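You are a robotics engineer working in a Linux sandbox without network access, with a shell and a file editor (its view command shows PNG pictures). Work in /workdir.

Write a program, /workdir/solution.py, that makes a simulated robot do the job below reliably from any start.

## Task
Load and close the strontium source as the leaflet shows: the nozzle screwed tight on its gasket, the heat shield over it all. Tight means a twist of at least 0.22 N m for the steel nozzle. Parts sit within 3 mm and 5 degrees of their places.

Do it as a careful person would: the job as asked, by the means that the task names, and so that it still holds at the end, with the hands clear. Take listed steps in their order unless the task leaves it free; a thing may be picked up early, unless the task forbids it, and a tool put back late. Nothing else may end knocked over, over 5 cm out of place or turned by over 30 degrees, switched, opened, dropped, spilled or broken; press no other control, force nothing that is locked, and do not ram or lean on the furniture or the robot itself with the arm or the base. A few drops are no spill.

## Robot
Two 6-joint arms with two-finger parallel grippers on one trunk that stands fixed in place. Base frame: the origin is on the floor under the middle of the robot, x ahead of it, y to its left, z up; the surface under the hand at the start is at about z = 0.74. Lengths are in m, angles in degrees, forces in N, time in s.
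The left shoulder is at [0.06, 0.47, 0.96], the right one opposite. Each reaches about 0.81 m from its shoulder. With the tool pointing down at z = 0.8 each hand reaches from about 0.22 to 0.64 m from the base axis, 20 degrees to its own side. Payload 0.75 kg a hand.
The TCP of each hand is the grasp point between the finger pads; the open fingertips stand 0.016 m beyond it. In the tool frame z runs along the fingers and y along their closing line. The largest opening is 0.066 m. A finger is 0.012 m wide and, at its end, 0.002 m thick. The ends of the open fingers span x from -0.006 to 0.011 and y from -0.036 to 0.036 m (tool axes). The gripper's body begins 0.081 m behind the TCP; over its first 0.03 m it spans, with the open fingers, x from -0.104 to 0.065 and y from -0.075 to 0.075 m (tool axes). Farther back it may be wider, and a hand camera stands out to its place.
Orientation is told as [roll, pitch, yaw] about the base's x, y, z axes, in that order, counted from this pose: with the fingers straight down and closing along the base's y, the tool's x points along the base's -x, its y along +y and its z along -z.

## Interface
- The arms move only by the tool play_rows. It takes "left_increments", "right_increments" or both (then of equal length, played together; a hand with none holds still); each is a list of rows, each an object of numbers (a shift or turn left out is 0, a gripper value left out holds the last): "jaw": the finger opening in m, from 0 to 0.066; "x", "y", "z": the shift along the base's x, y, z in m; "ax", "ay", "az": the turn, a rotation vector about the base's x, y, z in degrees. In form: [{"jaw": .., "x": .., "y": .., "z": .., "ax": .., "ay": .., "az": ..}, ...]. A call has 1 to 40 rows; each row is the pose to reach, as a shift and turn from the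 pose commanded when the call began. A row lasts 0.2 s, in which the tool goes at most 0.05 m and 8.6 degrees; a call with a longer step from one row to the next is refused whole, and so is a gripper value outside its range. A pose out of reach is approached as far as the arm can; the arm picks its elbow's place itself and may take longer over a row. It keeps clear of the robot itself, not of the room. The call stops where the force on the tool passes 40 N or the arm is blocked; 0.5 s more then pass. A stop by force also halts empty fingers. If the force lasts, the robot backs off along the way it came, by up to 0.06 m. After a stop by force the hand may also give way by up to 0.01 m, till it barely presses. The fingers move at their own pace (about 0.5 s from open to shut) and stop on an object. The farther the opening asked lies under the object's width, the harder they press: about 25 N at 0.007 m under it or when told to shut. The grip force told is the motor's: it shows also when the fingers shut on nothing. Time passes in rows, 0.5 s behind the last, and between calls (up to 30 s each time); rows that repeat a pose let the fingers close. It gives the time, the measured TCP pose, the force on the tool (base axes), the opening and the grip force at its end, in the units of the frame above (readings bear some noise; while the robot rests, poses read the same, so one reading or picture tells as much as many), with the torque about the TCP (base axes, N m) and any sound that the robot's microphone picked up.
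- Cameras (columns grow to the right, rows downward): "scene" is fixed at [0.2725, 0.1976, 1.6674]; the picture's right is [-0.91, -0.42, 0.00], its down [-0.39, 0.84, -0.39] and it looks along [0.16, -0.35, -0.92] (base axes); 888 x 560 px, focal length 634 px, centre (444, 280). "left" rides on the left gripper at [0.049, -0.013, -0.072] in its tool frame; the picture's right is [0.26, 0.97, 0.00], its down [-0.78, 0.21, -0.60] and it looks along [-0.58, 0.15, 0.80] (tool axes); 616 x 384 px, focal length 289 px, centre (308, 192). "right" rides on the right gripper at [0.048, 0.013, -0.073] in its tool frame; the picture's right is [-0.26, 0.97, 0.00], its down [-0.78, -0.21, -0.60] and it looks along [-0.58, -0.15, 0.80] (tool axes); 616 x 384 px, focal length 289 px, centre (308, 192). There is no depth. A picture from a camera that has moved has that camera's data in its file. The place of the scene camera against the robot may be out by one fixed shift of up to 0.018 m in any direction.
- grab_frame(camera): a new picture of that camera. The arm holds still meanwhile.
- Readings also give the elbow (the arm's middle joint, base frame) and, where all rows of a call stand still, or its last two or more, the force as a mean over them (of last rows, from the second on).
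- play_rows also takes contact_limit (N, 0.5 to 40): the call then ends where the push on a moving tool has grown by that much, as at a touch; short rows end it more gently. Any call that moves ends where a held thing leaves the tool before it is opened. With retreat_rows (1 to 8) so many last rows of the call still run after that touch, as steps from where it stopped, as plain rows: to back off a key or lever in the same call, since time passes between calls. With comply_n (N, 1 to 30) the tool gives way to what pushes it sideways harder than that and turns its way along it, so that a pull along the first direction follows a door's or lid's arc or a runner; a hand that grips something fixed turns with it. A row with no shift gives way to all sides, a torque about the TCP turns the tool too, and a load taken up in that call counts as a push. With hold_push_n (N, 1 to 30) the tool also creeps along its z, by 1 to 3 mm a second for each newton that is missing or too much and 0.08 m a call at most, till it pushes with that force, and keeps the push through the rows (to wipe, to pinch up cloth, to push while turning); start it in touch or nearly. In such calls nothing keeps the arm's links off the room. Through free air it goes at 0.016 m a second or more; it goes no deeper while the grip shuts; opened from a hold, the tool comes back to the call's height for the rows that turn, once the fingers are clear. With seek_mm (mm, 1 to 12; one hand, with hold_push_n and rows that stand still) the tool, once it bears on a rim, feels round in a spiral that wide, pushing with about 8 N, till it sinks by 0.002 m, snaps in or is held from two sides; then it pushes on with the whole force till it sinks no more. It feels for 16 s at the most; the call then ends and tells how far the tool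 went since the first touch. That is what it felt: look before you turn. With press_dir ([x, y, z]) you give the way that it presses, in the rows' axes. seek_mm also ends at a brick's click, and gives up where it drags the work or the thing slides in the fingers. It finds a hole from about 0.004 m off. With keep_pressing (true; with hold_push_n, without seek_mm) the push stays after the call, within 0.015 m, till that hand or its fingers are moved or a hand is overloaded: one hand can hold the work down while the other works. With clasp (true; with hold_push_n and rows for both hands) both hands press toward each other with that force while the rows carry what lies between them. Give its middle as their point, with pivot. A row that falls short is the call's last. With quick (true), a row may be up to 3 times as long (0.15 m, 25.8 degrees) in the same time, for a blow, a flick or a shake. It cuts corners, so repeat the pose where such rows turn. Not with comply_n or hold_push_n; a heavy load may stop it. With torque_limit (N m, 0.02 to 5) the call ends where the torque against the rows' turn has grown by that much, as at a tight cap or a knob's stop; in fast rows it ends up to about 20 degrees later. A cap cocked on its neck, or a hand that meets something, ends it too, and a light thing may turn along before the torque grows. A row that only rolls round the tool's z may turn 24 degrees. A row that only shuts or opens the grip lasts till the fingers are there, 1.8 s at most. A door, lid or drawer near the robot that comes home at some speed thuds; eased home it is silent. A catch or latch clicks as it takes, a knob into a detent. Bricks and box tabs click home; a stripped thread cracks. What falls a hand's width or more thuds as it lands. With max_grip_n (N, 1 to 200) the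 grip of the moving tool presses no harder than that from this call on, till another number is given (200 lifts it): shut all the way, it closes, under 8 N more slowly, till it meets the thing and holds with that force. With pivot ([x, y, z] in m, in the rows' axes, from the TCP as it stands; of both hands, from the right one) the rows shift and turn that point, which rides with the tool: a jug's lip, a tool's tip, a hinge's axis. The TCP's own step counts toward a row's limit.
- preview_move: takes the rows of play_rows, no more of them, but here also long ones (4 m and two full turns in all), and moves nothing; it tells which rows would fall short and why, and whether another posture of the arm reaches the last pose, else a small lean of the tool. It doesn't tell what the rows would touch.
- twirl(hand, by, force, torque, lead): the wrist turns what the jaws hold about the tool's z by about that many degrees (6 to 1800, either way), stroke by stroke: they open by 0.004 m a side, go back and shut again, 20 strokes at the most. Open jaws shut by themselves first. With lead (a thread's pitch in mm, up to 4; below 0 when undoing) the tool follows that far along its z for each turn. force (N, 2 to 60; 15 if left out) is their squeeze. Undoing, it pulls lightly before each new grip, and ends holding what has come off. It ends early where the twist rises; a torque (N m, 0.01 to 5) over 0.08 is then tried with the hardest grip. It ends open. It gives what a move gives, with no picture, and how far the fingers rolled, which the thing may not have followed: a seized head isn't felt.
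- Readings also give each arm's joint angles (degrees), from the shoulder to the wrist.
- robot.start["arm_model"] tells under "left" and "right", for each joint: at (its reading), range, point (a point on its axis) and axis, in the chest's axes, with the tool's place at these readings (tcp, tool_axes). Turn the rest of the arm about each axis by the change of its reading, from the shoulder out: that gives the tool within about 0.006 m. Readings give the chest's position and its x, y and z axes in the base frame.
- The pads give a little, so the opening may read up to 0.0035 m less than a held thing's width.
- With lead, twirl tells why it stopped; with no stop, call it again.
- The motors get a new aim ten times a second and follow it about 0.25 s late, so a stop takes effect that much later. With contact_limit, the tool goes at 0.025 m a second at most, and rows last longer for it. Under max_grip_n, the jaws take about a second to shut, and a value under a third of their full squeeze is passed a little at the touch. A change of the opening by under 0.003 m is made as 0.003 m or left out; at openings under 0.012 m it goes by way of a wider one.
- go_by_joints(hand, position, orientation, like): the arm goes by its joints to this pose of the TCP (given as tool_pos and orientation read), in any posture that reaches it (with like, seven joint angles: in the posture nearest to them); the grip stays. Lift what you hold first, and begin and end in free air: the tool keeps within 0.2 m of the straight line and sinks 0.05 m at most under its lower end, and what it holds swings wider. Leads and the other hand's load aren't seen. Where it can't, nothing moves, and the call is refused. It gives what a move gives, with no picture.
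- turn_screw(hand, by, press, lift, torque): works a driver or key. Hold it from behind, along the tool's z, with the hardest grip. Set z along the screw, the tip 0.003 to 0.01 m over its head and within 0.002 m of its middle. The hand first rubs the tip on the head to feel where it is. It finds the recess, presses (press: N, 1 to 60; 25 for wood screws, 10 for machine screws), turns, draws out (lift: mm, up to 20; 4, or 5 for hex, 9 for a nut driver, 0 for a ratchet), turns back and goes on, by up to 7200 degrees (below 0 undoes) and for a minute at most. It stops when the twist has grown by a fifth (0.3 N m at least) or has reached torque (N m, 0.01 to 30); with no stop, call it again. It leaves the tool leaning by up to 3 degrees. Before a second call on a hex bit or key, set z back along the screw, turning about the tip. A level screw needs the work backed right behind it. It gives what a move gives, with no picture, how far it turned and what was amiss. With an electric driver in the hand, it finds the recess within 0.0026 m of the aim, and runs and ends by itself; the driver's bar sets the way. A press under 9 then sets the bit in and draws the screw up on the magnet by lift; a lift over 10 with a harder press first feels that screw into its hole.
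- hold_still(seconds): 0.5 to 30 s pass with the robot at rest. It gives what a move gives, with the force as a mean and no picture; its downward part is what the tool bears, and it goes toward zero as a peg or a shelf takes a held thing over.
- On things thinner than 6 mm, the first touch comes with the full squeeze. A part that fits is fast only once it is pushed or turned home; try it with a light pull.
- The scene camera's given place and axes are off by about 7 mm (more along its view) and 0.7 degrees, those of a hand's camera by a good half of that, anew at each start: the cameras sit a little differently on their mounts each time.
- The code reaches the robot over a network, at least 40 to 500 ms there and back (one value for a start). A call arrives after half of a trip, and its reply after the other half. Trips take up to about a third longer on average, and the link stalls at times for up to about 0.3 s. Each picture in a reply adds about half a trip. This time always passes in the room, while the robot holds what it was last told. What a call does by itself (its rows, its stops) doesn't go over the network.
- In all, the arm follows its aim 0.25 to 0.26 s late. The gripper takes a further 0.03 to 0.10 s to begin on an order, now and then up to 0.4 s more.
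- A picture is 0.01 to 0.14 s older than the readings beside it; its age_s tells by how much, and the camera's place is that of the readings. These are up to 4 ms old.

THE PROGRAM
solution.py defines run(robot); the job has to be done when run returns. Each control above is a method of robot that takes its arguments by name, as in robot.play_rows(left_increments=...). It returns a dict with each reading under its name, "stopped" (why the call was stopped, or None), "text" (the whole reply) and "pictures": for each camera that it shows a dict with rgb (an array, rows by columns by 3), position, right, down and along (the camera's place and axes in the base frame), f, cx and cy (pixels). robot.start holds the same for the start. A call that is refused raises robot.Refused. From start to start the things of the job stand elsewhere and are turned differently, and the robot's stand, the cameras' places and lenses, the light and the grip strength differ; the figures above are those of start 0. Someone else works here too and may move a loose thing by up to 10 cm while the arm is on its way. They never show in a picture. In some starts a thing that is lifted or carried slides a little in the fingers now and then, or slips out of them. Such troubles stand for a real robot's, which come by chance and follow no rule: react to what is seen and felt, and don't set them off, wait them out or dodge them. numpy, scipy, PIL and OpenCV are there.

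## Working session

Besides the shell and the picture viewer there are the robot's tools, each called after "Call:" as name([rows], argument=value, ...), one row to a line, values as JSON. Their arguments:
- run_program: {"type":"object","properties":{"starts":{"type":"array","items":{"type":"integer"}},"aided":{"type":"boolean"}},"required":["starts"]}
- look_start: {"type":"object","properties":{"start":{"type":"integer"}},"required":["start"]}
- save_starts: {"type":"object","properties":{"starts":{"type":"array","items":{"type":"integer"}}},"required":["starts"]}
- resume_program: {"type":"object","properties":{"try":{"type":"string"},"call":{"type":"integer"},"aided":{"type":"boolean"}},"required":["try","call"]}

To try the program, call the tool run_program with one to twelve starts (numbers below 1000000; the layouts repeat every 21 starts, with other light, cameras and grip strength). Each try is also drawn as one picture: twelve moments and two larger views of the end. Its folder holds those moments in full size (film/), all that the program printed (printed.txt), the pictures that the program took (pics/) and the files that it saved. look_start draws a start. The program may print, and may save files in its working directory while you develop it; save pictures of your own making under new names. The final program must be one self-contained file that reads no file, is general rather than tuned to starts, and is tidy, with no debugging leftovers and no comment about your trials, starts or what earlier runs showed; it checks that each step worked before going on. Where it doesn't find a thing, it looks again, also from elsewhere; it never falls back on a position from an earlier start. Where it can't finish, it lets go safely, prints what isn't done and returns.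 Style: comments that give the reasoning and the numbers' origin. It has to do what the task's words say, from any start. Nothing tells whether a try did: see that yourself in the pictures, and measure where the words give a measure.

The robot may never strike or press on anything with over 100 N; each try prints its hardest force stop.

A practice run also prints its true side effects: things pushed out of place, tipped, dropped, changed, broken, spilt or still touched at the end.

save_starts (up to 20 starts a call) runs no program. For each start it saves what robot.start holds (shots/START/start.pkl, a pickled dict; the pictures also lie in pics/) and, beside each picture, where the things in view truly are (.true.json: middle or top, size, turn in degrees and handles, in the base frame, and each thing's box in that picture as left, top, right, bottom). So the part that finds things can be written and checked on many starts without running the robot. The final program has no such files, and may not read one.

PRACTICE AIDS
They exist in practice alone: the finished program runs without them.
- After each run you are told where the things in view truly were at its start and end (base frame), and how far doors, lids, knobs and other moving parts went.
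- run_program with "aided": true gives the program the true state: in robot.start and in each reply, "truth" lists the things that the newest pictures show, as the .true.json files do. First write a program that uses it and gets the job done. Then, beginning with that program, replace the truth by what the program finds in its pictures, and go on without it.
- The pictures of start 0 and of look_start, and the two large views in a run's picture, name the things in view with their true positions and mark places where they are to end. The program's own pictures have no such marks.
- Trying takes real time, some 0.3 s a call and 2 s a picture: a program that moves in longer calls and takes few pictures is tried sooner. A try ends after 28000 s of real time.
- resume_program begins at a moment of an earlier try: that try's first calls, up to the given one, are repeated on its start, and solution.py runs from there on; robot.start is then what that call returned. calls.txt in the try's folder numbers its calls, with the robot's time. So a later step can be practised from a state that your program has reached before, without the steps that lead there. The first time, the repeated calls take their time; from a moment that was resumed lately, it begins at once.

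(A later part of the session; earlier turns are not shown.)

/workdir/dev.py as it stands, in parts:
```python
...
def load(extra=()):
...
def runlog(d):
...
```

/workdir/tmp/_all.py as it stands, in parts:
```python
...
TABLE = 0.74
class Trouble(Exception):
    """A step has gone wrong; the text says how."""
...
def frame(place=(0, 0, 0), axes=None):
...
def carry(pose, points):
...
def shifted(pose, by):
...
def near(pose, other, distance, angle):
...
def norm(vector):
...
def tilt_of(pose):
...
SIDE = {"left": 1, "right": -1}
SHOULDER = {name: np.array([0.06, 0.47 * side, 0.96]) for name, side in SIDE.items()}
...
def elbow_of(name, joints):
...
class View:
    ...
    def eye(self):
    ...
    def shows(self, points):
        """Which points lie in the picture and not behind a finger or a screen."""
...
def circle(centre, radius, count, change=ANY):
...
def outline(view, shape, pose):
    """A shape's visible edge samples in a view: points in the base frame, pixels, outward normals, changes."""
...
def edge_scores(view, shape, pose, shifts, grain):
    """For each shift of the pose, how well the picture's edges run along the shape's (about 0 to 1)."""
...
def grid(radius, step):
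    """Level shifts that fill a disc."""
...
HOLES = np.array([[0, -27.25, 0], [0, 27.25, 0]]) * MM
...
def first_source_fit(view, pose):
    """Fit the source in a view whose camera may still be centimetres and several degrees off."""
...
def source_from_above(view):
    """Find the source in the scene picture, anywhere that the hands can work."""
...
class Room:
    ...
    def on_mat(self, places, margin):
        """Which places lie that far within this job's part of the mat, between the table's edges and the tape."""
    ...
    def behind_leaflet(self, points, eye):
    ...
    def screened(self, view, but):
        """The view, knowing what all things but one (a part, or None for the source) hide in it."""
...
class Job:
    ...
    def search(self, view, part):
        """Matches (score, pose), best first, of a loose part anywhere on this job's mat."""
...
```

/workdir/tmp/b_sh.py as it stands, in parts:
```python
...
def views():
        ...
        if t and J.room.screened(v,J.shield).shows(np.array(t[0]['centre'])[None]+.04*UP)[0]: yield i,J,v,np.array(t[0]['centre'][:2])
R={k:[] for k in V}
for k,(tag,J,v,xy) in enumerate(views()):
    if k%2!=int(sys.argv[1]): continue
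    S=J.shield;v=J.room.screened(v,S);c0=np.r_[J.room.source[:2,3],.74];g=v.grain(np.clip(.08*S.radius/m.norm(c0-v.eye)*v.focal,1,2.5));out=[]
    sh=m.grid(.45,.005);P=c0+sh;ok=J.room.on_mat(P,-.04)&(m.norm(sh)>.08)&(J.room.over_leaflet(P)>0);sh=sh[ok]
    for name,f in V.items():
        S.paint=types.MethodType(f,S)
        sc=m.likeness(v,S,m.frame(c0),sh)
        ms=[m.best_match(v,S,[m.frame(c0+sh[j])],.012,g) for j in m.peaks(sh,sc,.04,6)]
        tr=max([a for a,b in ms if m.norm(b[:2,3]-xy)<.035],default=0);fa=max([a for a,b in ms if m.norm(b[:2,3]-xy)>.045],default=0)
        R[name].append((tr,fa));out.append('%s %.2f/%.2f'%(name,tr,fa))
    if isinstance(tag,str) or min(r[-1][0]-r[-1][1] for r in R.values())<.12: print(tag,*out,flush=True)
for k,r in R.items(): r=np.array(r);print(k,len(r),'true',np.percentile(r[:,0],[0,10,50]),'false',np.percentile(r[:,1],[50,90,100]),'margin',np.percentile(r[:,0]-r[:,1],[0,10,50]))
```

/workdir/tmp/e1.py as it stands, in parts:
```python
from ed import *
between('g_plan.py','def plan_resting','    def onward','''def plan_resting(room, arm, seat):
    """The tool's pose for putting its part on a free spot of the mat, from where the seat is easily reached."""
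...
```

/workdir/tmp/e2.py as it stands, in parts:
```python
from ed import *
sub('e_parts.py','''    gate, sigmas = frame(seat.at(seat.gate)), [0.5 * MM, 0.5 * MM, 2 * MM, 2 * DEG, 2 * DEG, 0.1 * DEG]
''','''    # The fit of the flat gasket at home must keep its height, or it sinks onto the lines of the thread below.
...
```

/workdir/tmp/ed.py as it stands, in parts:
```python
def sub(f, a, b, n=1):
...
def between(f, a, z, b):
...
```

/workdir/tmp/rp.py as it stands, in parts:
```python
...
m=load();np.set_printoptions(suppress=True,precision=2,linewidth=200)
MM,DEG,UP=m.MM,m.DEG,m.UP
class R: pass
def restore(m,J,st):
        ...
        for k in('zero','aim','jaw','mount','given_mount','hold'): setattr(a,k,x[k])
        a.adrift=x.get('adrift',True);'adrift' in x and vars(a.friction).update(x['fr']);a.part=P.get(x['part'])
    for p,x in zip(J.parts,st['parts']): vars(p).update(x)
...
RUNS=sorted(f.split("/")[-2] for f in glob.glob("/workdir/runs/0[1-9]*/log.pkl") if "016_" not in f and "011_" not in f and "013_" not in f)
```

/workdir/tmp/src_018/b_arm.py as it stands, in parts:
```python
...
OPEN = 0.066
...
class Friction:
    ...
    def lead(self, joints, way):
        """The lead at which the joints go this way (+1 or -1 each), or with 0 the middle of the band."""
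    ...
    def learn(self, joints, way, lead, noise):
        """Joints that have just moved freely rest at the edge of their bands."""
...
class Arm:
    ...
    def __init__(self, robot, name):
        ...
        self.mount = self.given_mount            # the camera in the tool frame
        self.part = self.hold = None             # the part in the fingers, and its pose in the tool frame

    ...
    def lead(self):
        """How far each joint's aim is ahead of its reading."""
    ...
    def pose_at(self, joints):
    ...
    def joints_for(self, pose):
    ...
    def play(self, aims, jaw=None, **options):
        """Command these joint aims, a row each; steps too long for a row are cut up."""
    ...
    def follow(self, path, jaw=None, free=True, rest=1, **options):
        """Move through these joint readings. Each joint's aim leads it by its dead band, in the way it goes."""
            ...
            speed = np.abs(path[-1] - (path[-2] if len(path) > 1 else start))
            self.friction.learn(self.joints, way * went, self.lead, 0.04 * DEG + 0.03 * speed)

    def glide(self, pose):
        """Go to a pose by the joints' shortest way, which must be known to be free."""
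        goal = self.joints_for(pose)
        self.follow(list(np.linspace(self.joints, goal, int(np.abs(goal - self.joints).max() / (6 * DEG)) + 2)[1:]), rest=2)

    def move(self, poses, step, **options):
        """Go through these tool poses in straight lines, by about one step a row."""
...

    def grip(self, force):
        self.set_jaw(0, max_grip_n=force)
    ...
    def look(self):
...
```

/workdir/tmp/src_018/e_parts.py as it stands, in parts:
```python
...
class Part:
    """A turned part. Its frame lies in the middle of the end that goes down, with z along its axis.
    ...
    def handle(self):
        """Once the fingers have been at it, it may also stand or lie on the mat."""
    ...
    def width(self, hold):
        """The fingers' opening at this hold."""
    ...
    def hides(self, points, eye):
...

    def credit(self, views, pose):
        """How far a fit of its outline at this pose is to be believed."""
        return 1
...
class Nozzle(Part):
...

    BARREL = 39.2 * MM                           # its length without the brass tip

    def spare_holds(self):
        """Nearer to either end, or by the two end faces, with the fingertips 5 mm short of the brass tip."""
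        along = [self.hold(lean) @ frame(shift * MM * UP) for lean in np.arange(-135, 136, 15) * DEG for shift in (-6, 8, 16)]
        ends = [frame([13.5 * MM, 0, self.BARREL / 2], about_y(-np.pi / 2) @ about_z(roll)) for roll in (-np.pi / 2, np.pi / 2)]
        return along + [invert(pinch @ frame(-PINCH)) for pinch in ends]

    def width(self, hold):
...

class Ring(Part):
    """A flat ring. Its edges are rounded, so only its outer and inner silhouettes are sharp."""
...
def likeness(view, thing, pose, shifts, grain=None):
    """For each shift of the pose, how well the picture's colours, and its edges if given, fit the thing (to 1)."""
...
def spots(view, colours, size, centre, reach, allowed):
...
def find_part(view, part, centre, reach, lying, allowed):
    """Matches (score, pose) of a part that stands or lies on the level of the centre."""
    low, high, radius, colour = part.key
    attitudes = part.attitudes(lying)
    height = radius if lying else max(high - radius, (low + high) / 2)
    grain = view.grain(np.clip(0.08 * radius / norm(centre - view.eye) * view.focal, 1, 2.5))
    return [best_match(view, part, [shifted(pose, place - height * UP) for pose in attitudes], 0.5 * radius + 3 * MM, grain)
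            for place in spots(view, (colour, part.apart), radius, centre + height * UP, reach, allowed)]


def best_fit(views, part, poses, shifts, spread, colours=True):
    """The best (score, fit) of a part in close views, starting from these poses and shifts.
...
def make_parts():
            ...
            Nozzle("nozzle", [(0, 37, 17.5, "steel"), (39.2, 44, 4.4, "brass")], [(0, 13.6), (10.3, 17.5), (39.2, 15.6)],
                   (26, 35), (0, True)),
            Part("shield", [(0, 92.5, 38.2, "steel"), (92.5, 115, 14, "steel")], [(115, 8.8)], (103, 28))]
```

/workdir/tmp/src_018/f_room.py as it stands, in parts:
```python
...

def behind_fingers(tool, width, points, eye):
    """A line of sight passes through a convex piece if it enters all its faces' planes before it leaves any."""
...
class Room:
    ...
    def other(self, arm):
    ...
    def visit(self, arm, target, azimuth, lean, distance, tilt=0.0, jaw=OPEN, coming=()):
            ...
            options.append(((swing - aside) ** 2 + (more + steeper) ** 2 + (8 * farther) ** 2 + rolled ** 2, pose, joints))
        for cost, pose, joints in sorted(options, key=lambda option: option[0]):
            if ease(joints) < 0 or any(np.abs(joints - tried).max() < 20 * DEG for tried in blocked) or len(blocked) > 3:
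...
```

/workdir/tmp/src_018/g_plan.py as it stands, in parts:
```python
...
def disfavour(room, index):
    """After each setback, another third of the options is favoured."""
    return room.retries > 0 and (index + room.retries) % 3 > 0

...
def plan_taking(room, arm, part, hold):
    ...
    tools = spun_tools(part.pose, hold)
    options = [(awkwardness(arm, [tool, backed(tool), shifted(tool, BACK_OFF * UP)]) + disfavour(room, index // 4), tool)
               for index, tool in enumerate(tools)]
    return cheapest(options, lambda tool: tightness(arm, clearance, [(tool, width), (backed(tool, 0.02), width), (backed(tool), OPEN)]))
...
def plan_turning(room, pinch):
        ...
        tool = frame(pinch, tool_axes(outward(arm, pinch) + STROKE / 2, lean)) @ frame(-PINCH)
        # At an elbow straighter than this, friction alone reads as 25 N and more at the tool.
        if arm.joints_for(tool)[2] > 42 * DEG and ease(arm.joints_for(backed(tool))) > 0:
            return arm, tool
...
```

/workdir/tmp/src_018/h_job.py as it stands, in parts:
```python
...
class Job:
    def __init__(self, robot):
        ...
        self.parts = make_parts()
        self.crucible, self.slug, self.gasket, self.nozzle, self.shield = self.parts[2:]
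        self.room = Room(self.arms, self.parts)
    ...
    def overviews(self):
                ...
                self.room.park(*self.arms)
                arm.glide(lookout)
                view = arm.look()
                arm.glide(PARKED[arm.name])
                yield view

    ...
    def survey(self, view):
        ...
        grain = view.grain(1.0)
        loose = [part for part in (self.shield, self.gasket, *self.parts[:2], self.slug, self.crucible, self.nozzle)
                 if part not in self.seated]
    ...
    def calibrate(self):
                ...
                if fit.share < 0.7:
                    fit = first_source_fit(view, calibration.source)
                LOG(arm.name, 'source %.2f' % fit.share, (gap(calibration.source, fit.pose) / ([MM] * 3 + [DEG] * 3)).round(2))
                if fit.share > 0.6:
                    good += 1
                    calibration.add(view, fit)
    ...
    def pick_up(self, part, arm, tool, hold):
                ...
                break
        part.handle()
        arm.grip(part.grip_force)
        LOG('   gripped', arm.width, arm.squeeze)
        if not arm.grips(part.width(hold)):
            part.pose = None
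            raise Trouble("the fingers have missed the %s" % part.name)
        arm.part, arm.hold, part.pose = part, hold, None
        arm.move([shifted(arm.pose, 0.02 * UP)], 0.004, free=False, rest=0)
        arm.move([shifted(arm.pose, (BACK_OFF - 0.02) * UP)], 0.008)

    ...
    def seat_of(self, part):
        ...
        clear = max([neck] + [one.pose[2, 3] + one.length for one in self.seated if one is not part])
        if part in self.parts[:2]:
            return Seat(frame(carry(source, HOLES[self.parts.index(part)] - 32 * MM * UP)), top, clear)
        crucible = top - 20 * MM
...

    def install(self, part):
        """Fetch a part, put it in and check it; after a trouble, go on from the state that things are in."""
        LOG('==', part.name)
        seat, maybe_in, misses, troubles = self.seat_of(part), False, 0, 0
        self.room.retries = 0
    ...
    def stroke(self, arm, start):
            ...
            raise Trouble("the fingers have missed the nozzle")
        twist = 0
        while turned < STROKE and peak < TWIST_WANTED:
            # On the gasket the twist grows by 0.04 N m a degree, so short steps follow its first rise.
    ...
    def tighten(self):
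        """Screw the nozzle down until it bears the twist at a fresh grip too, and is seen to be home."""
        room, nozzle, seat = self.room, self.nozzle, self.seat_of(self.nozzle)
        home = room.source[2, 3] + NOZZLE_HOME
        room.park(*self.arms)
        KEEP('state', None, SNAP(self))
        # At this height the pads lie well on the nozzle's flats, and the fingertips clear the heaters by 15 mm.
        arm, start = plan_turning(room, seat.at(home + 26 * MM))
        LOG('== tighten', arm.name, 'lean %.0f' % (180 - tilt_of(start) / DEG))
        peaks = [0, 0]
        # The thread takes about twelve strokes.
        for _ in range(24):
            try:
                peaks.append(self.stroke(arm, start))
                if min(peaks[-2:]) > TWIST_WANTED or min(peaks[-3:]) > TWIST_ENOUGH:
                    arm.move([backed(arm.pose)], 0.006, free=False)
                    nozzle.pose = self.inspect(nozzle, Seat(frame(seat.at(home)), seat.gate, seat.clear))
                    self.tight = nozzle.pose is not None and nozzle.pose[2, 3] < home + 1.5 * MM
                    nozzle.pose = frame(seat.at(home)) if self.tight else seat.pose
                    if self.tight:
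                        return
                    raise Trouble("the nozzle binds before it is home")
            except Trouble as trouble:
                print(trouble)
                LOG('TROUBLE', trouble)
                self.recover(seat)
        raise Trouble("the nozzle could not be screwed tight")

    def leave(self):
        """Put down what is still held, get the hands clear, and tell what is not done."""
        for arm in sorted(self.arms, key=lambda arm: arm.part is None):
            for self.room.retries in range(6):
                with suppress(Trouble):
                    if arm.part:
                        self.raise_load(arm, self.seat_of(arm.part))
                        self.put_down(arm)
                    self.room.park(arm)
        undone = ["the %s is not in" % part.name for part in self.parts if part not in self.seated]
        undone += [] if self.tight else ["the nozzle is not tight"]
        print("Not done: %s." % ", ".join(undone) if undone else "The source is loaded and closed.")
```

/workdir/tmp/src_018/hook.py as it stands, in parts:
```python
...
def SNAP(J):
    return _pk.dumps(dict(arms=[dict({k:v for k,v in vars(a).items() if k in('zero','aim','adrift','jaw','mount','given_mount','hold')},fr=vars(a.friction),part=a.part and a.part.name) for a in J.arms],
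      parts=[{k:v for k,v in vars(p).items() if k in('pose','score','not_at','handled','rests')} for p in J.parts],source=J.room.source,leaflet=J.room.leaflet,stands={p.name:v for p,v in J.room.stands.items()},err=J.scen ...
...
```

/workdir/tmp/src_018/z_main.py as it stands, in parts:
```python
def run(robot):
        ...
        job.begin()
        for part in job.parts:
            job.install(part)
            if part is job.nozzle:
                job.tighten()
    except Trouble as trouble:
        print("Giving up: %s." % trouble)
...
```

```bash
cd /workdir/tmp; cat t9.py; echo ----; cat b_sight.py | head -50; echo ----; grep -n "PARKED" *.py ../*.py | grep -v "^../solution" | cut -c1-160; echo; for f in ../runs/01[78]_*/log.txt; do grep -B1 "gripped" $f | grep "at grasp"; done | python3 -c "
import sys,re,numpy as np
E=np.array([[float(x) for x in re.findall(r'-?\d+\.\d*',l.split('grasp')[1])] for l in sys.stdin]);n=np.linalg.norm(E[:,:3],axis=1);print(len(E),np.percentile(n,[50,90,95,99,100]),np.sort(n)[-10:]);print(E[np.argsort(n)[-8:]])"
```

```text
from rp import *
E=pickle.load(open('eyes.pkl','rb'))
r=R();r.start=pickle.load(open('/workdir/shots/0/start.pkl','rb'));J=m.Job(r)
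pts=np.array([(x,y,.76) for x in np.arange(.27,.7,.04) for y in np.arange(-.38,.47,.04)])
def balls(a,q):
    e=m.elbow_of(a.name,q);up=np.c_[np.linspace(m.SHOULDER[a.name],e,6),np.full(6,.06)]
    return np.vstack([m.arm_balls(a,q,.066),up])+[0,0,0,.01]
for a in J.arms: print(a.joints_for(m.PARKED[a.name])/DEG)
for i in sorted(E):
    eye=np.array(E[i][0]);out=[]
    for a in J.arms:
        q=a.joints_for(m.PARKED[a.name]);sd=m.SIDE[a.name]
        out.append([round(100*m.behind_balls(balls(a,q+np.eye(6)[0]*w*sd*DEG),pts,eye).mean()) for w in (0,30,60,90,-60,-100)])
    if max(o[0] for o in out)>0 or E[i][1][2]>-.8: print(i,eye,np.array(E[i][1]),round(E[i][2]),out)
print(len(E))
----
from rp import *
rng=np.random.default_rng(1);res={};half=int(sys.argv[1])
for d in RUNS[half::2]:
    s,c,K=runlog(d)
    if not any(k['tag']=='state' for k in K): continue
    seen=[]
    for k in K:
        if k['tag']!='sight' or (len(sys.argv)>2 and k['extra'][0].split()[-1] not in sys.argv[2:]): continue
        if any(np.abs(k['joints']-j).max()<3*DEG for j in seen): continue
        seen.append(k['joints'])
        J=job_at(s,c,K,k['call']);p=J.P[k['extra'][0]];T=truths(c,k['call'],p);off=world_off(J);P=k['extra'][1]
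        t=min(T,key=lambda t:m.norm(np.array(t['centre'])-off-P[:3,3]),default=None)
        if t is None or m.norm(np.array(t['centre'])-off-m.carry(P,p.length/2*UP))>.04: continue
        C=np.array(t['centre'])-off
        G=m.frame(C-p.length/2*UP) if t['tilt']<45 else m.frame(C,m.about_z(t['yaw']*DEG+np.pi)@m.about_y(np.pi/2))@m.frame(-UP*p.length/2)
        if p.handled or (p.name=='gasket' and C[2]<.75): p.handle()
        for q in J.parts:
            if q not in J.seated: q.pose=None
        v=J.room.screened(kept_view(J,c,k),p);t0=time.time()
        sc,f=m.fit_resting([v],p,p.middle(G)+np.r_[rng.uniform(-.014,.014,2),0],.03);t0=time.time()-t0
        e=m.norm(m.carry(f.pose,p.length/2*UP)-C)/MM;a=np.arccos(np.clip(f.pose[:3,2]@G[:3,2],-1,1))/DEG;bad=e>6 or a>10
        away=p.middle(G)+m.level(rng.uniform(0,7))*(.045+2*p.radius)
        res.setdefault(p.name.split()[-1],[]).append((bad,e,a,sc,m.fit_resting([v],p,away,.03)[0],t0))
        if bad: print('BAD',d,k['call'],p.name,'%.1f %.0f score %.2f'%(e,a,sc))
for k,r in res.items():
    r=np.array(r,float);g=r[r[:,0]==0];print(k,len(r),'bad',int(r[:,0].sum()),'err %.2f max %.1f ang %.1f'%(g[:,1].mean(),g[:,1].max(),g[:,2].max()),'scores',np.sort(g[:,3])[:4],'neg',np.sort(r[:,4])[-3:],'%.1fs'%r[:,5].mean())
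----
_all.py:1184:PARKED = {name: frame([0.25, 0.5 * side, 1.08], tool_axes(0.15 * side, 0)) for name, side in SIDE.items()}
_all.py:1202:    return near(arm.pose, PARKED[arm.name], 0.05, 20 * DEG)
_all.py:1371:                self.travel(arm, PARKED[arm.name])
_all.py:1618:                arm.glide(PARKED[arm.name])
_all.py:1625:            arm.glide(PARKED[arm.name])          # the hands start high over the table, and this leads up and back
b_sh.py:14:    for a in J.arms: a.joints=a.joints_for(m.PARKED[a.name])
b_sh.py:19:        for a in J.arms: a.joints=a.joints_for(m.PARKED[a.name])
b_sh2.py:14:    for a in J.arms: a.joints=a.joints_for(m.PARKED[a.name])
b_sh2.py:19:        for a in J.arms: a.joints=a.joints_for(m.PARKED[a.name])
lay.py:28:    for a in J.arms: a.joints=a.joints_for(m.PARKED[a.name])
t1.py:12:    for a in J.arms: a.joints=a.joints_for(m.PARKED[a.name])
t7.py:5:for a in J.arms: a.joints=a.joints_for(m.PARKED[a.name])
t9.py:8:for a in J.arms: print(a.joints_for(m.PARKED[a.name])/DEG)
t9.py:12:        q=a.joints_for(m.PARKED[a.name]);sd=m.SIDE[a.name]

156 [1.32285406 2.18162204 2.37534454 4.41859663 6.91664659] [2.35372046 2.36643191 2.40208243 2.41246762 2.42899156 2.45356883
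 3.30302891 3.48425028 5.56057551 6.91664659]
[[ 0.6 -1.  -2.1 -0.3 -0.3  0.1]
 [-1.9  0.5  1.4 -0.  -0.2 -0. ]
 [-0.5 -2.2 -0.9  0.  -0.5  0. ]
 [ 1.5 -1.6  1.1  0.2  0.3 -0.2]
 [ 2.7  0.1 -1.9 -0.5 -0.3 -0. ]
 [-2.7  0.1 -2.2  0.2 -0.1 -0.3]
 [-4.   1.4 -3.6  0.  -0.5  0.2]
 [-1.2  5.2 -4.4  0.6 -0.2 -0.7]]
```

```bash
cd /workdir/tmp; cat t6.py; echo ----; cat t4.py; echo; cat ../fake.py | head -120
```

```text
from rp import *
import re
for run in RUNS:
    t=open(f'/workdir/runs/{run}/log.txt').read()
    g=[int(x) for x in re.findall(r'\[(\d+)\]    grip 0',t)]
    if not g: continue
    s,c,K=runlog(run)
    out=[]
    for a in g[:2]:
        z=[]
        for i in range(a,a+14):
            T=[x for x in c[i-1][2].get('truth',[]) if x['name']=='steel nozzle']
            z.append('%d%s'%(round(T[0]['centre'][2]*1000)-846,"'"*min(T[0]['tilt'],3)) if T else '?')
        out.append(' '.join(z))
    print(run,' | '.join(out),flush=True)
----
from rp import *
import re
for x,y in [(.475,v) for v in(.165,.115,.065,.015,-.035,-.085)]+[(.525,.115)]:
    n='left' if y>0 else 'right';p=np.array([x,y,.847]);out=m.bearing(p-m.SHOULDER[n])
    print(x,y,[round(m.inverse(n,m.frame(p,m.tool_axes(out+45*DEG,l*DEG))@m.frame(-m.PINCH))[2]/DEG) for l in range(0,36,5)])
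for f in sorted(glob.glob('/workdir/runs/01[2478]*/log.txt')):
    t=open(f).read();a=re.search(r'== tighten (\w+) lean (\d+)',t)
    if not a: continue
    G=np.array([[float(v) for v in g.split()[:3]] for g in re.findall(r'  grip 0\S+ \S+ \[.*?\] \[(.*?)\]',t)])
    F=np.array([[float(v) for v in g.split()[:3]] for g in re.findall(r'twist \S+ \S+ \[(.*?)\]',t)])
    W=[float(v) for v in re.findall(r'twist \S+ (\S+) \[',t)]
    y=re.search(r'cal \[(.*?)\]',t).group(1)
    print(f.split('/')[-2],y,a.groups(),'n',len(G),'dz',G[:,2].min(),G[:,2].max(),'dxy %.1f'%m.norm(G[:,:2]).max(),'Fmax %.0f Frms %.0f'%(m.norm(F).max(),np.sqrt((F**2).sum(1).mean())),'w',min(W),max(W))

"""Kinematics-only stand-in to catch crashes."""
import pickle,sys,numpy as np,os,json
os.makedirs('/tmp/fake'+sys.argv[1],exist_ok=True);os.chdir('/tmp/fake'+sys.argv[1]);g={};exec(open('/workdir/solution.py').read(),g)
class F:
    class Refused(Exception):pass
    def __init__(s,i):
        s.start=pickle.load(open(f'/workdir/shots/{i}/start.pkl','rb'));s.st=dict(s.start);s.truth=json.load(open(f'/workdir/shots/{i}/pics/000_scene.true.json'))['things'];s.start['truth']=s.truth
        s.A={n:g['Arm'](s,n) for n in g['SIDE']};s.P={n:a.pose for n,a in s.A.items()};s.n=0
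    def play_rows(s,**k):
        for n in s.P:
            if n+'_increments' in k:
                s.st[n+'_width']=max(.012,k[n+'_increments'][0].get('jaw',s.st[n+'_width']));r=k[n+'_increments'][-1];s.n+=len(k[n+'_increments'])*.2+.8
                s.P[n]=P=g['nudged'](s.P[n],np.array([r[a] for a in('x','y','z','ax','ay','az')])*([1]*3+[np.pi/180]*3))
                s.st[n+'_tool_pos']=P[:3,3];s.st[n+'_orientation']=g['Rotation'].from_matrix(P[:3,:3]@g['DOWN']).as_euler('xyz',degrees=True)
        if k.get('max_grip_n')==200: s.full=getattr(s,'full',0)+1
        for n in s.P: s.st[n+'_wrist_torque']=[0,0,.5 if getattr(s,'full',0)>4 else .05]
        return dict(s.st,pictures={},text='')
    def go_by_joints(s,**k): return dict(s.st,pictures={},text='')
    def grab_frame(s,camera):
        p=dict(s.start['pictures'][camera])
        if camera in s.P: C=s.P[camera]@s.A[camera].given_mount;p.update(position=C[:3,3],right=C[:3,0],down=C[:3,1],along=C[:3,2])
        return dict(pictures={camera:p},truth=s.truth)
g['Job'].calibrate=lambda s:None
an=g['Job'].anchored;g['Job'].anchored=lambda s,v,p,needed=False:an(s,v,p)
g['Arm'].grips=lambda a,p:True
fr,fh=g['fit_resting'],g['fit_held']
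def fit_resting(v,p,guess,reach): fr(v,p,guess,reach);return 1,g['Fit'](p.pose,None,1,100)
def fit_held(v,p,hold,sl,sw): fh(v,p,hold,sl,sw);return 1,g['Fit'](v[-1].arm.pose@hold,None,1,100)
g['fit_resting'],g['fit_held']=fit_resting,fit_held
fs=g['fit_seated']
def fit_seated(v,p,seat,lo,hi): fs(v,p,seat,lo,hi);return 1,g['Fit'](seat.pose,None,1,100)
g['fit_seated']=fit_seated
g['Friction'].lead=lambda s,j,w:np.zeros(6)
f=F(int(sys.argv[1]));g['run'](f);print('time',f.n)
```

```bash
cd /workdir/tmp; cat > t10.py <<'E'
from rp import *
import re
D={}
for run in [r for r in RUNS if r[:3] in('017','018')]:
    t=open(f'/workdir/runs/{run}/log.txt').read()
    s,c,K=runlog(run)
    for mm in re.finditer(r'\[(\d+)\]    gripped',t):
        n=int(mm.group(1));a='left' if 'left_increments' in c[n-1][1] else 'right'
        w=[c[i][2].get(a+'_width',np.nan)*1000 for i in range(n-1,min(n+2,len(c)))]
        if len(w)==3: D.setdefault(round(w[0]/4)*4,[]).append((w[0]-w[1],w[0]-w[2],run,n))
for k,v in sorted(D.items()): print(k,len(v),[(round(a,1),round(b,1),r,n) for a,b,r,n in sorted(v,reverse=True)[:4]])
E
python3 t10.py
```

```text
12 69 [(0.1, 0.1, '018_start57', 178), (0.0, 0.1, '018_start49', 211), (0.0, 0.0, '018_start9', 176), (0.0, 0.0, '018_start9', 91)]
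16 25 [(0.2, 0.2, '018_start60', 147), (0.0, 17.3, '018_start47', 200), (0.0, 0.0, '018_start9', 132), (0.0, 0.0, '018_start62', 134)]
24 23 [(0.0, 0.0, '018_start9', 217), (0.0, 0.0, '018_start62', 230), (0.0, 0.0, '018_start60', 235), (0.0, 0.0, '018_start57', 220)]
28 18 [(0.0, 27.3, '017_start53', 564), (0.0, 0.0, '018_start62', 576), (0.0, 0.0, '018_start60', 622), (0.0, 0.0, '018_start55', 579)]
32 10 [(0.3, 0.3, '017_start53', 290), (0.0, 0.0, '018_start60', 278), (0.0, 0.0, '018_start55', 289), (0.0, 0.0, '018_start50', 279)]
36 10 [(3.0, 4.9, '018_start9', 262), (0.3, 0.3, '018_start44', 286), (0.0, 0.0, '018_start62', 282), (0.0, 0.0, '018_start57', 272)]
40 1 [(0.0, 0.0, '018_start49', 321)]
```

```bash
cd /workdir/tmp; python3 - <<'E'
from ed import *
# --- 1: grasps
sub('h_job.py','''                break
        part.handle()
        arm.grip(part.grip_force)''','''                break
        part.handle()
        if not near(arm.pose, tool, 5 * MM, 4 * DEG):
            part.pose = None
            raise Trouble("the fingers do not get round the %s" % part.name)
        arm.grip(part.grip_force)''')
sub('h_job.py','''        arm.part, arm.hold, part.pose = part, hold, None
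        arm.move([shifted(arm.pose, 0.02 * UP)], 0.004, free=False, rest=0)
''','''        arm.part, arm.hold, part.pose, gripped = part, hold, None, arm.width
        arm.move([shifted(arm.pose, 0.02 * UP)], 0.004, free=False, rest=0)
        # A sound grip keeps its width. A round part that is held short of its widest gets squeezed out.
        if 1.5 * MM < gripped - arm.width < gripped / 4:
            arm.move([shifted(tool, 3 * MM * UP)], 0.006, free=False)
            self.let_go(arm)
            part.pose = None
            raise Trouble("the %s was slipping from the fingers" % part.name)
''')
sub('g_plan.py','''    """After each setback, another third of the options is favoured."""
    return room.retries > 0 and (index + room.retries) % 3 > 0''','''    """After each setback, another third of the options is favoured, and more strongly."""
    return min(room.retries, 3) * ((index + room.retries) % 3 > 0)''')
sub('g_plan.py','''    options = [(awkwardness(arm, [tool, backed(tool), shifted(tool, BACK_OFF * UP)]) + disfavour(room, index // 4), tool)
               for index, tool in enumerate(tools)]''','''    # Fingers that do not close level bring the lower one down on the mat.
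    options = [(awkwardness(arm, [tool, backed(tool), shifted(tool, BACK_OFF * UP)]) + (tool[2, 1] / 0.3) ** 2
                + disfavour(room, index // 4), tool) for index, tool in enumerate(tools)]''')
sub('e_parts.py','''    BARREL = 39.2 * MM                           # its length without the brass tip

''','''    BARREL = 39.2 * MM                           # its length without the brass tip

    def hold(self, lean):
        """Heavy and stout as it is, the fingertips reach 3 mm farther past its widest."""
        return shifted(super().hold(lean), -3 * MM * UP)

''')
sub('e_parts.py','(26, 35), (0, True)),','(28, 35), (0, True)),')
# --- 4: shield
sub('e_parts.py','''    def credit(self, views, pose):
        """How far a fit''','''    def candidates(self, view, centre, reach, lying, allowed):
        """Places on the level of the centre, within its reach, where the part may stand or lie."""
        low, high, radius, colour = self.key
        lift = (radius if lying else max(high - radius, (low + high) / 2)) * UP
        return [place - lift for place in spots(view, (colour, self.apart), radius, centre + lift, reach, allowed)]

    def credit(self, views, pose):
        """How far a fit''')
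between('e_parts.py','''    low, high, radius, colour = part.key
    attitudes = part.attitudes(lying)''','def best_fit','''    attitudes = part.attitudes(lying)
    grain = view.grain(np.clip(0.08 * part.radius / norm(centre - view.eye) * view.focal, 1, 2.5))
    return [best_match(view, part, [shifted(pose, place) for pose in attitudes], 0.5 * part.radius + 3 * MM, grain)
            for place in part.candidates(view, centre, reach, lying, allowed)]


''')
sub('e_parts.py','''class Ring(Part):''','''class Shield(Part):
    """Its polished wall mirrors the mat, so it is told by its outline, its bright lid and its dark bore."""

    def paint(self, eye, pixel):
        (wall, _, _), *_, (around, _, _) = super().paint(eye, pixel)
        lid = np.vstack([circle(self.key[1] * UP, radius * MM, 14)[:, :3] for radius in (22, 32)])
        bore = circle(self.length * UP, 4 * MM, 6)[:, :3]
        return [(wall, "steel", 0.3), (lid[~self.hides(lid, eye)], "steel", 0.4), (bore, "black", 0.3), (around, "bare", -0.7)]

    def candidates(self, view, centre, reach, lying, allowed):
        if lying:
            return super().candidates(view, centre, reach, lying, allowed)
        grain, found = view.grain(2.0), []
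        for tile in grid(reach, 0.08) + centre:  # within a tile it looks much the same
            shifts = grid(0.06, 5 * MM)
            shifts = shifts[(np.abs(shifts) < 0.042).all(1) & allowed(tile + shifts + self.key[1] * UP)]
            if len(shifts):
                scores = likeness(view, self, frame(tile), shifts) + 2 * edge_scores(view, self.shape, frame(tile), shifts, grain)
                found.append(np.c_[tile + shifts, scores])
        found = np.vstack(found + [np.r_[centre, -np.inf]])
        return found[peaks(found[:, :3], found[:, 3], 0.04, 6), :3]


class Ring(Part):''')
sub('e_parts.py','Part("shield",','Shield("shield",')
# --- 2: tightening
sub('b_arm.py','''            self.friction.learn(self.joints, way * went, self.lead, 0.04 * DEG + 0.03 * speed)''','''            # At a stretched elbow the robot's own aims for it and the shoulder stray from those worked out here.
            stretched = np.array([0, 0.05, 0.1, 0, 0, 0]) * max(50 * DEG - self.joints[2], 0)
            self.friction.learn(self.joints, way * went, self.lead, 0.04 * DEG + 0.03 * speed + stretched)''')
sub('b_arm.py','''    def grip(self, force):''','''    def bear_down(self):
        """Rest the hand, with about 2 N, on what it holds, so that it follows that down."""
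        aim = self.at_ease
        aim[1] = self.joints[1] + self.friction.lead(self.joints, np.ones(6))[1] + 0.4 * DEG
        self.play([aim])

    def grip(self, force):''')
sub('g_plan.py','''        # At an elbow straighter than this, friction alone reads as 25 N and more at the tool.
        if arm.joints_for(tool)[2] > 42 * DEG and''','''        # At an elbow under 50 degrees the hand's height is erratic, and friction alone reads as 25 N at the tool.
        # A leaning hand rises and sinks in each stroke, though, so the two are traded off.
        if arm.joints_for(tool)[2] > 58 * DEG - 0.8 * lean and''')
sub('h_job.py','''        twist = 0
        while turned''','''        arm.bear_down()                          # or the hand would lift a nozzle whose thread has not yet caught
        twist = 0
        while turned''')
between('h_job.py','''        """Screw the nozzle down until''','''    def leave(self)''','''        """Screw the nozzle down until it bears the twist at a fresh grip too, and is seen to be home."""
        room, nozzle, seat = self.room, self.nozzle, self.seat_of(self.nozzle)
        home = Seat(frame(seat.at(room.source[2, 3] + NOZZLE_HOME)), seat.gate, seat.clear)
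        room.park(*self.arms)
        KEEP('state', None, SNAP(self))
        # At this height the pads lie well on the nozzle's flats, and the fingertips clear the heaters by 15 mm.
        arm, start = plan_turning(room, home.place + 26 * MM * UP)
        LOG('== tighten', arm.name, 'lean %.0f' % (180 - tilt_of(start) / DEG))
        peaks = [0, 0]
        # The thread takes about twelve strokes.
        for _ in range(24):
            try:
                peaks.append(self.stroke(arm, start))
                if min(peaks[-2:]) > TWIST_WANTED or min(peaks[-3:]) > TWIST_ENOUGH:
                    arm.move([backed(arm.pose)], 0.006, free=False)
                    pose = self.inspect(nozzle, home)
                    if pose is None or pose[2, 3] > home.place[2] + 1.5 * MM:
                        raise Trouble("the nozzle binds before it is home")
                    nozzle.pose, self.tight = home.pose, True
                    return
            except Trouble as trouble:
                print(trouble)
                LOG('TROUBLE', trouble)
                empty = arm.width < nozzle.grip_width / 2
                self.recover(seat)
                if empty and self.inspect(nozzle, home) is None:
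                    return print("the nozzle has come off")
                room.park(room.other(arm))
        raise Trouble("the nozzle could not be screwed tight")

    def seal(self):
        """Put on gasket and nozzle, and tighten. A nozzle that comes off may take the gasket with it."""
        for _ in range(3):
            self.install(self.gasket)
            self.install(self.nozzle)
            self.tighten()
            if self.tight:
                return
            for part in (self.gasket, self.nozzle):
                self.seated.remove(part)
                part.pose = None
        raise Trouble("the nozzle does not stay on")

''')
sub('h_job.py','seat, maybe_in, misses, troubles = self.seat_of(part), False, 0, 0','seat, maybe_in, misses, troubles = self.seat_of(part), part.handled, 0, 0')
sub('z_main.py','''        for part in job.parts:
            job.install(part)
            if part is job.nozzle:
                job.tighten()
''','''        for part in (*job.heaters, job.crucible, job.slug):
            job.install(part)
        job.seal()
        job.install(job.shield)
''')
sub('h_job.py','''        self.crucible, self.slug, self.gasket, self.nozzle, self.shield = self.parts[2:]''','''        *self.heaters, self.crucible, self.slug, self.gasket, self.nozzle, self.shield = self.parts''')
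sub('h_job.py','*self.parts[:2], self.slug','*self.heaters, self.slug')
sub('h_job.py','''        if part in self.parts[:2]:
            return Seat(frame(carry(source, HOLES[self.parts.index(part)]''','''        if part in self.heaters:
            return Seat(frame(carry(source, HOLES[self.heaters.index(part)]''')
# --- 3: parking
sub('f_room.py','''    return near(arm.pose, PARKED[arm.name], 0.05, 20 * DEG)
''','''    return near(arm.pose, arm.home, 0.05, 20 * DEG)
''')
sub('f_room.py','''def behind_fingers(''','''def home_for(arm, eye):
    """Where an arm waits: ahead of its shoulder, or swung in over the deck if it would hide the mat from this eye."""
    joints = arm.joints_for(PARKED[arm.name])
    upper_arm = np.c_[np.linspace(SHOULDER[arm.name], elbow_of(arm.name, joints), 6), np.full(6, 0.07)]
    mat = grid(0.25, 0.04) * [0.85, 1.7, 0] + [0.48, 0.04, TABLE]
    if behind_balls(np.vstack([arm_balls(arm, joints, OPEN) + [0, 0, 0, 0.01], upper_arm]), mat, eye).mean() > 0.15:
        joints[0] -= 100 * DEG * SIDE[arm.name]
    return arm.pose_at(joints)


def behind_fingers(''')
sub('f_room.py','self.travel(arm, PARKED[arm.name])','self.travel(arm, arm.home)')
sub('h_job.py','''                arm.glide(lookout)
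                view = arm.look()
                arm.glide(PARKED[arm.name])
''','''                arm.glide(PARKED[arm.name], lookout)
                view = arm.look()
                arm.glide(PARKED[arm.name], arm.home)
''')
sub('h_job.py','''            arm.glide(PARKED[arm.name])          # the hands start high over the table, and this leads up and back
''','''            arm.home = home_for(arm, np.array(self.robot.start["pictures"]["scene"]["position"]))
            arm.glide(PARKED[arm.name], arm.home)    # the hands start high over the table, and this leads up and back
''')
sub('b_arm.py','''    def glide(self, pose):
        """Go to a pose by the joints' shortest way, which must be known to be free."""
        goal = self.joints_for(pose)
        self.follow(list(np.linspace(self.joints, goal, int(np.abs(goal - self.joints).max() / (6 * DEG)) + 2)[1:]), rest=2)
''','''    def glide(self, *poses):
        """Go through poses by the joints' shortest ways, which must be known to be free."""
        path = [self.joints]
        for goal in map(self.joints_for, poses):
            path += list(np.linspace(path[-1], goal, int(np.abs(goal - path[-1]).max() / (6 * DEG)) + 2)[1:])
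        self.follow(path[1:], rest=2)
''')
sub('b_arm.py','''        self.part = self.hold = None ''','''        self.home = None                         # the pose at which it waits
        self.part = self.hold = None ''')
sub('hook.py',"'mount','given_mount','hold')","'mount','given_mount','hold','home')")
E
sed -i "s/a.adrift=x.get('adrift',True);/a.home=x.get('home',m.PARKED[a.name]);a.adrift=x.get('adrift',True);/" rp.py; grep -n "given_mount" ../mkres.py ../dev.py lay.py | cut -c1-220; cat lay.py | head -40
```

```text
"""Rooms of the 21 layouts from the truth."""
from rp import *
import json,os
def build_layouts():
    L={}
    for i in range(21):
        T={}
        for j in (i,i+21):
            for f in glob.glob(f'/workdir/shots/{j}/pics/*.true.json'):
                for t in json.load(open(f))['things']:
                    if 'centre' in t: T[t['name'],tuple(t['centre'])]=t
        for r in glob.glob('/workdir/runs/01[27]_*/log.pkl'):
            if int(r.split('start')[1].split('/')[0])%21==i:
                s,c,K=runlog(r.split('/')[-2])
                for o in c[:6]:
                    for t in o[2].get('truth',[]):
                        if 'centre' in t: T[t['name'],tuple(t['centre'])]=t
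        s=pickle.load(open(f'/workdir/shots/{i}/start.pkl','rb'));v=m.View(s['pictures']['scene'])
        S=m.source_from_above(v)[0];y=min([.165,.065,.015,-.085,-.035,.115,-.135,-.185,.215],key=lambda v:abs(v-S[1,3]))
        off=np.array([.475,y,.8145])-S[:3,3];leaf=m.shifted(m.find_leaflet(v,S)[1],off*[1,1,0])
        L[i]=dict(T=list(T.values()),source=m.frame([.475,y,.8145]),leaflet=leaf)
        print(i,y,leaf[:2,3],round(m.bearing(leaf[:3,0])/DEG),[(t['centre'][:2],t['yaw']+90) for t in T.values() if 'leaflet' in t['name']],sorted({t['name'].split()[-1] for t in T.values()}))
    pickle.dump(L,open('lay.pkl','wb'))
def lying_at(p,C,yaw): return m.frame([C[0],C[1],m.TABLE+p.radius],m.about_z(yaw*DEG+np.pi)@m.about_y(np.pi/2))@m.frame(-UP*p.length/2)
def room_of(i,upto='nozzle'):
    L=pickle.load(open('lay.pkl','rb'))[i];r=R();r.start=pickle.load(open(f'/workdir/shots/{i}/start.pkl','rb'));J=m.Job(r)
    J.room.source,J.room.leaflet=L['source'],L['leaflet'];J.P={p.name:p for p in J.parts};hs=0
    for a in J.arms: a.joints=a.joints_for(m.PARKED[a.name])
    for t in L['T']:
        n=t['name'].split()[-1];C=np.array(t['centre'])
        if n=='block': J.room.stands[J.slug]=[[*(C+m.level(t['yaw']*DEG)*x)[:2],24*MM,m.TABLE+22*MM] for x in np.linspace(-60,60,6)*MM]
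        if n=='heater' and hs<2: p=J.parts[hs];hs+=1
        elif n in J.P: p=J.P[n]
        else: continue
        J.note(p,lying_at(p,C,t['yaw']) if n=='nozzle' else m.frame([*C[:2],m.TABLE+next(iter(p.rests))[0]]))
    for p in J.parts:
        if p.name==upto: break
        p.pose=J.seat_of(p).pose;J.seated.append(p)
    return J
if __name__=='__main__': build_layouts()
```

```bash
cd /workdir/tmp; python3 - <<'E'
from ed import *
sub('h_job.py','seat, maybe_in, misses, troubles = self.seat_of(part), part.handled, 0, 0','seat, misses, troubles = self.seat_of(part), 0, 0')
sub('h_job.py','def install(self, part):','def install(self, part, maybe_in=False):')
sub('h_job.py','''        for _ in range(3):
            self.install(self.gasket)''','''        for attempt in range(3):
            self.install(self.gasket, maybe_in=attempt > 0)''')
sub('h_job.py','''                    fit = first_source_fit(view, calibration.source)
''','''                    fit = first_source_fit(view, calibration.source)
                if fit.share < 0.6 and not good:     # an overview by an uncalibrated hand can be off by a hand's width
                    fit = first_source_fit(view, source_from_above(view)[0])
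''')
sub('f_room.py','for cost, pose, joints in sorted(options','for cost, pose, joints in sorted(options')
E
sed -i "s/for a in J.arms: a.joints=a.joints_for(m.PARKED\[a.name\])/for a in J.arms: a.home=m.PARKED[a.name];a.joints=a.joints_for(m.PARKED[a.name])/" lay.py
cd /workdir; ./build.sh z_main; cat dev.py | head -30; cd tmp; cat > t11.py <<'E'
from rp import *
E=pickle.load(open('eyes.pkl','rb'))
r=R();r.start=pickle.load(open('/workdir/shots/0/start.pkl','rb'));J=m.Job(r)
for i in sorted(E):
    h=[m.home_for(a,np.array(E[i][0])) for a in J.arms]
    if any(not m.near(x,m.PARKED[a.name],.01,.1) for x,a in zip(h,J.arms)): print(i,E[i][0],[x[:3,3] for x in h])
for x,y in [(.475,v) for v in(.165,.115,.065,.015,-.035,-.085)]+[(.525,.115)]:
    a,t=m.plan_turning(J.room,np.array([x,y,.847]));print(x,y,a.name,round(180-m.tilt_of(t)/DEG),a.joints_for(t)/DEG)
E
python3 t11.py; cat b_scene.py
```

```text
import sys,glob,pickle,types
def load(extra=()):
    m=types.ModuleType('sol');src=''.join(open(f).read() for f in sorted(glob.glob('/workdir/src/[a-y]_*.py')))
    open('/workdir/tmp/_all.py','w').write(src)
    m.LOG=lambda *a:None;m.KEEP=m.LOG;m.SNAP=m.LOG;m.TRUE=m.LOG
    exec(compile(src,'/workdir/tmp/_all.py','exec'),m.__dict__);return m
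import cv2,numpy as np
def runlog(d):
    start,calls,keep=pickle.loads(b''.join(open(f,'rb').read() for f in sorted(glob.glob(f'/workdir/runs/{d}/log.pkl*'))))
    return start,calls,keep
def picture(calls,n):
    p=dict(next(iter(calls[n-1][2]['pictures'].values())));p['rgb']=cv2.imdecode(p['rgb'],1);return p
def sheet(ims,cols,path='/workdir/tmp/a.png'):
    ims=list(ims)
    while len(ims)%cols: ims.append(np.zeros_like(ims[0]))
    cv2.imwrite(path,np.vstack([np.hstack(ims[k:k+cols]) for k in range(0,len(ims),cols)]))
class _R: pass
def fakearms(m,start):
    r=_R();r.start=start;return {n:m.Arm(r,n) for n in m.SIDE}
def viewof(m,A,calls,n):
    """view of call n (1-based count as in KEEP)"""
    cam=calls[n-1][1]['camera'];p=picture(calls,n)
    if cam not in A: return m.View(p)
    A[cam].width=next(o[cam+'_width'] for _,_,o in calls[n-1::-1] if cam+'_width' in o)
    return m.View(p,A[cam])
def overlay(m,v,items,box=None,zoom=2,mask=False,gamma=1.):
    """items: (shape,pose) ; box=(cx,cy,w,h)"""
    im=(np.clip(v.rgb[...,::-1]/255,0,1)**gamma*255).astype(np.uint8)
    if mask: im[(v.fingers>0)&(cv2.erode(v.fingers,np.ones((3,3),np.uint8))==0)]=(255,0,255)
    cx,cy,w,h=box or (im.shape[1]/2,im.shape[0]/2,im.shape[1],im.shape[0]);x0,y0=int(cx-w/2),int(cy-h/2)
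28 [0.12 0.74 1.4 ] [array([0.06, 0.28, 1.08]), array([ 0.25, -0.5 ,  1.08])]
45 [ 0.15 -0.65  1.46] [array([0.25, 0.5 , 1.08]), array([ 0.06, -0.28,  1.08])]
0.475 0.165 left 0 [-35.97  38.81  70.35   0.    70.84 -44.66]
0.475 0.115 left 1 [-40.49  45.21  58.49   0.73  75.59 -45.12]
0.475 0.065 left 9 [-46.37  48.84  52.     6.88  73.11 -48.72]
0.475 0.015 left 18 [-51.93  53.64  44.18  14.36  70.79 -52.69]
0.475 -0.035 right 14 [ 43.02  51.74  47.11  10.95  72.05 -50.88]
0.475 -0.085 right 6 [ 41.56  47.07  55.13   4.52  73.69 -47.4 ]
0.525 0.115 left 10 [-39.68  49.64  50.6    7.67  73.09 -49.13]
from rp import *
import json
def check(J,v,T,tag,B=None):
    t0=time.time();out=[]
    for p in J.parts:
        if p not in J.seated: p.pose=None
    J.survey(v);dt=time.time()-t0
    for p in J.parts:
        if p in J.seated: continue
        ts=[t for t in T if t['name'].endswith(p.name.split()[-1])];vis=[t for t in ts if B is None or not m.behind_balls(B,np.array([t['centre']]),v.eye)[0]]
        dist=lambda P:min([m.norm((np.array(t['centre'])-m.carry(P,p.length/2*UP))[:2]) for t in ts],default=9)
        d=dist(p.pose) if p.pose is not None else 9;fl=''
        if p is J.nozzle and d<.035:
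            a=m.wrap(m.bearing(p.pose[:3,2])-ts[0]['yaw']*DEG)/DEG;fl='a%d'%a if abs(a)>25 else ''
        other=max([sc for sc,P in J.search(v,p) if dist(P)>.04],default=0)
        out.append('%s %s'%(p.name[:3],('%.2f/%.2f%s'%(p.score,other,fl) if d<.035 else ('WRONG%.2f'%p.score if p.pose is not None else 'MISS')+('' if len(vis)>=1+('heater' in p.name) else '(hid)'))))
    print(tag,' | '.join(out),'%.1fs'%dt,flush=True)
if sys.argv[1]=='runs':
    for d in RUNS:
        s,c,K=runlog(d)
        if not any(k['tag']=='state' for k in K): continue
        n0=next(k['call'] for k in K if k['tag']=='state');J=job_at(s,c,K,n0);n=next(i+1 for i in range(n0,len(c)) if c[i][0]=='grab_frame' and c[i][1]['camera']=='scene')
        check(J,m.View(picture(c,n)).moved(m.frame(J.scene_error)),[t for t in c[n-1][2]['truth'] if 'centre' in t],d)
else:
  for i in range(int(sys.argv[1]),40,2):
    s=pickle.load(open(f'/workdir/shots/{i}/start.pkl','rb'));v=m.View(s['pictures']['scene']);J=m.Job(types.SimpleNamespace(start=s));room=J.room
    T=[t for t in json.load(open(f'/workdir/shots/{i}/pics/000_scene.true.json'))['things'] if 'centre' in t]
    room.source,sc=m.source_from_above(v)
    if sc<.5: continue
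    room.leaflet=m.find_leaflet(v,room.source)[1]
    B=np.vstack([m.arm_balls(a,a.joints,.066) for a in J.arms]);B[:,3]+=.01
    check(J,v,T,i,B)
```

```bash
cd /workdir/tmp; python3 - <<'E'
s=open('b_sh.py').read()
s=s[:s.index("R={k:[] for k in V}")]+'''R=[]
for k,(tag,J,v,xy) in enumerate(views()):
    if k%2!=int(sys.argv[1]): continue
    for p in J.parts:
        if p not in J.seated: p.pose=None
    t0=time.time();ms=J.search(v,J.shield);t0=time.time()-t0
    tr=max([a for a,b in ms if m.norm(b[:2,3]-xy)<.035],default=0);fa=max([a for a,b in ms if m.norm(b[:2,3]-xy)>.045],default=0)
    R.append((tr,fa,t0))
    if isinstance(tag,str) or tr-fa<.1: print(tag,'%.2f/%.2f'%(tr,fa),flush=True)
r=np.array(R);print(len(r),'true',np.percentile(r[:,0],[0,10,50]),'false',np.percentile(r[:,1],[50,90,100]),'margin',np.percentile(r[:,0]-r[:,1],[0,10,50]),r[:,2].mean())
'''
open('b_sh3.py','w').write(s)
E
(timeout 570 sh -c "python3 b_sh3.py 0; python3 b_sight.py 0 shield" > o0.txt 2>&1 & timeout 570 sh -c "python3 b_sh3.py 1; python3 b_sight.py 1 shield" > o1.txt 2>&1; wait); cat o0.txt o1.txt
```

```text
42:568 0.41/0.29
42:581 0.40/0.26
42:593 0.38/0.23
21 0.35/0.34
25 0.36/0.26
67 0.29/0.24
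41 true [0.29 0.36 0.61] false [0.26 0.33 0.37] margin [0.01 0.11 0.33] 0.8277213457154065
shield 13 bad 0 err 2.78 max 4.8 ang 0.3 scores [0.63 0.65 0.66 0.66] neg [0.21 0.22 0.24] 0.2s
42:575 0.00/0.24
42:587 0.41/0.23
12 0.26/0.23
63 0.35/0.31
94 0.00/0.23
100 0.32/0.25
41 true [0.   0.35 0.61] false [0.26 0.31 0.38] margin [-0.24  0.06  0.33] 0.8076409479466881
shield 24 bad 0 err 2.61 max 6.0 ang 0.3 scores [0.55 0.6  0.61 0.67] neg [0.23 0.23 0.25] 0.2s
```

```bash
cd /workdir/tmp; python3 - <<'E'
s=open('b_sh.py').read()
exec(s[:s.index("R={k:[] for k in V}")])
for tag,J,v,xy in views():
    if tag in (94,21):
        S=J.shield;w=J.room.screened(v,S);P=np.array([[*xy,.74+.0925]])
        print(tag,xy,J.room.on_mat(P,-.04),w.shows(P),J.room.behind_leaflet(P,v.eye),[(round(a,2),b[:2,3]) for a,b in J.search(v,S)], len(m.outline(w,S.shape,m.frame([*xy,.74]))[0]))
E
cd /workdir; (python3 fake.py 1 | tail -3 & python3 fake.py 7 | tail -3; wait)
```

```text
21 [ 0.62 -0.07] [ True] [ True] [False] [(np.float64(0.35), array([ 0.61, -0.05])), (np.float64(0.34), array([0.7 , 0.09])), (np.float64(0.21), array([ 0.67, -0.22])), (np.float64(0.2), array([ 0.46, -0.18])), (np.float64(0.2), array([0.32, 0.24])), (np.float64(0.18), array([0.7 , 0.01]))] 218
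94 [ 0.52 -0.15] [ True] [ True] [False] [(np.float64(0.23), array([0.7 , 0.28])), (np.float64(0.22), array([ 0.31, -0.04])), (np.float64(0.2), array([ 0.63, -0.04])), (np.float64(0.19), array([0.45, 0.19])), (np.float64(0.15), array([0.66, 0.21])), (np.float64(0.13), array([0.66, 0.13]))] 131
The source is loaded and closed.
time 612.6000000000004
there is no free way for the left arm
The source is loaded and closed.
time 667.0000000000008
```

```bash
cd /workdir; grep -n -B12 -A12 "TROUBLE" /tmp/fake7/log.txt | cut -c1-200 | head -60
```

```text
(no output)
```

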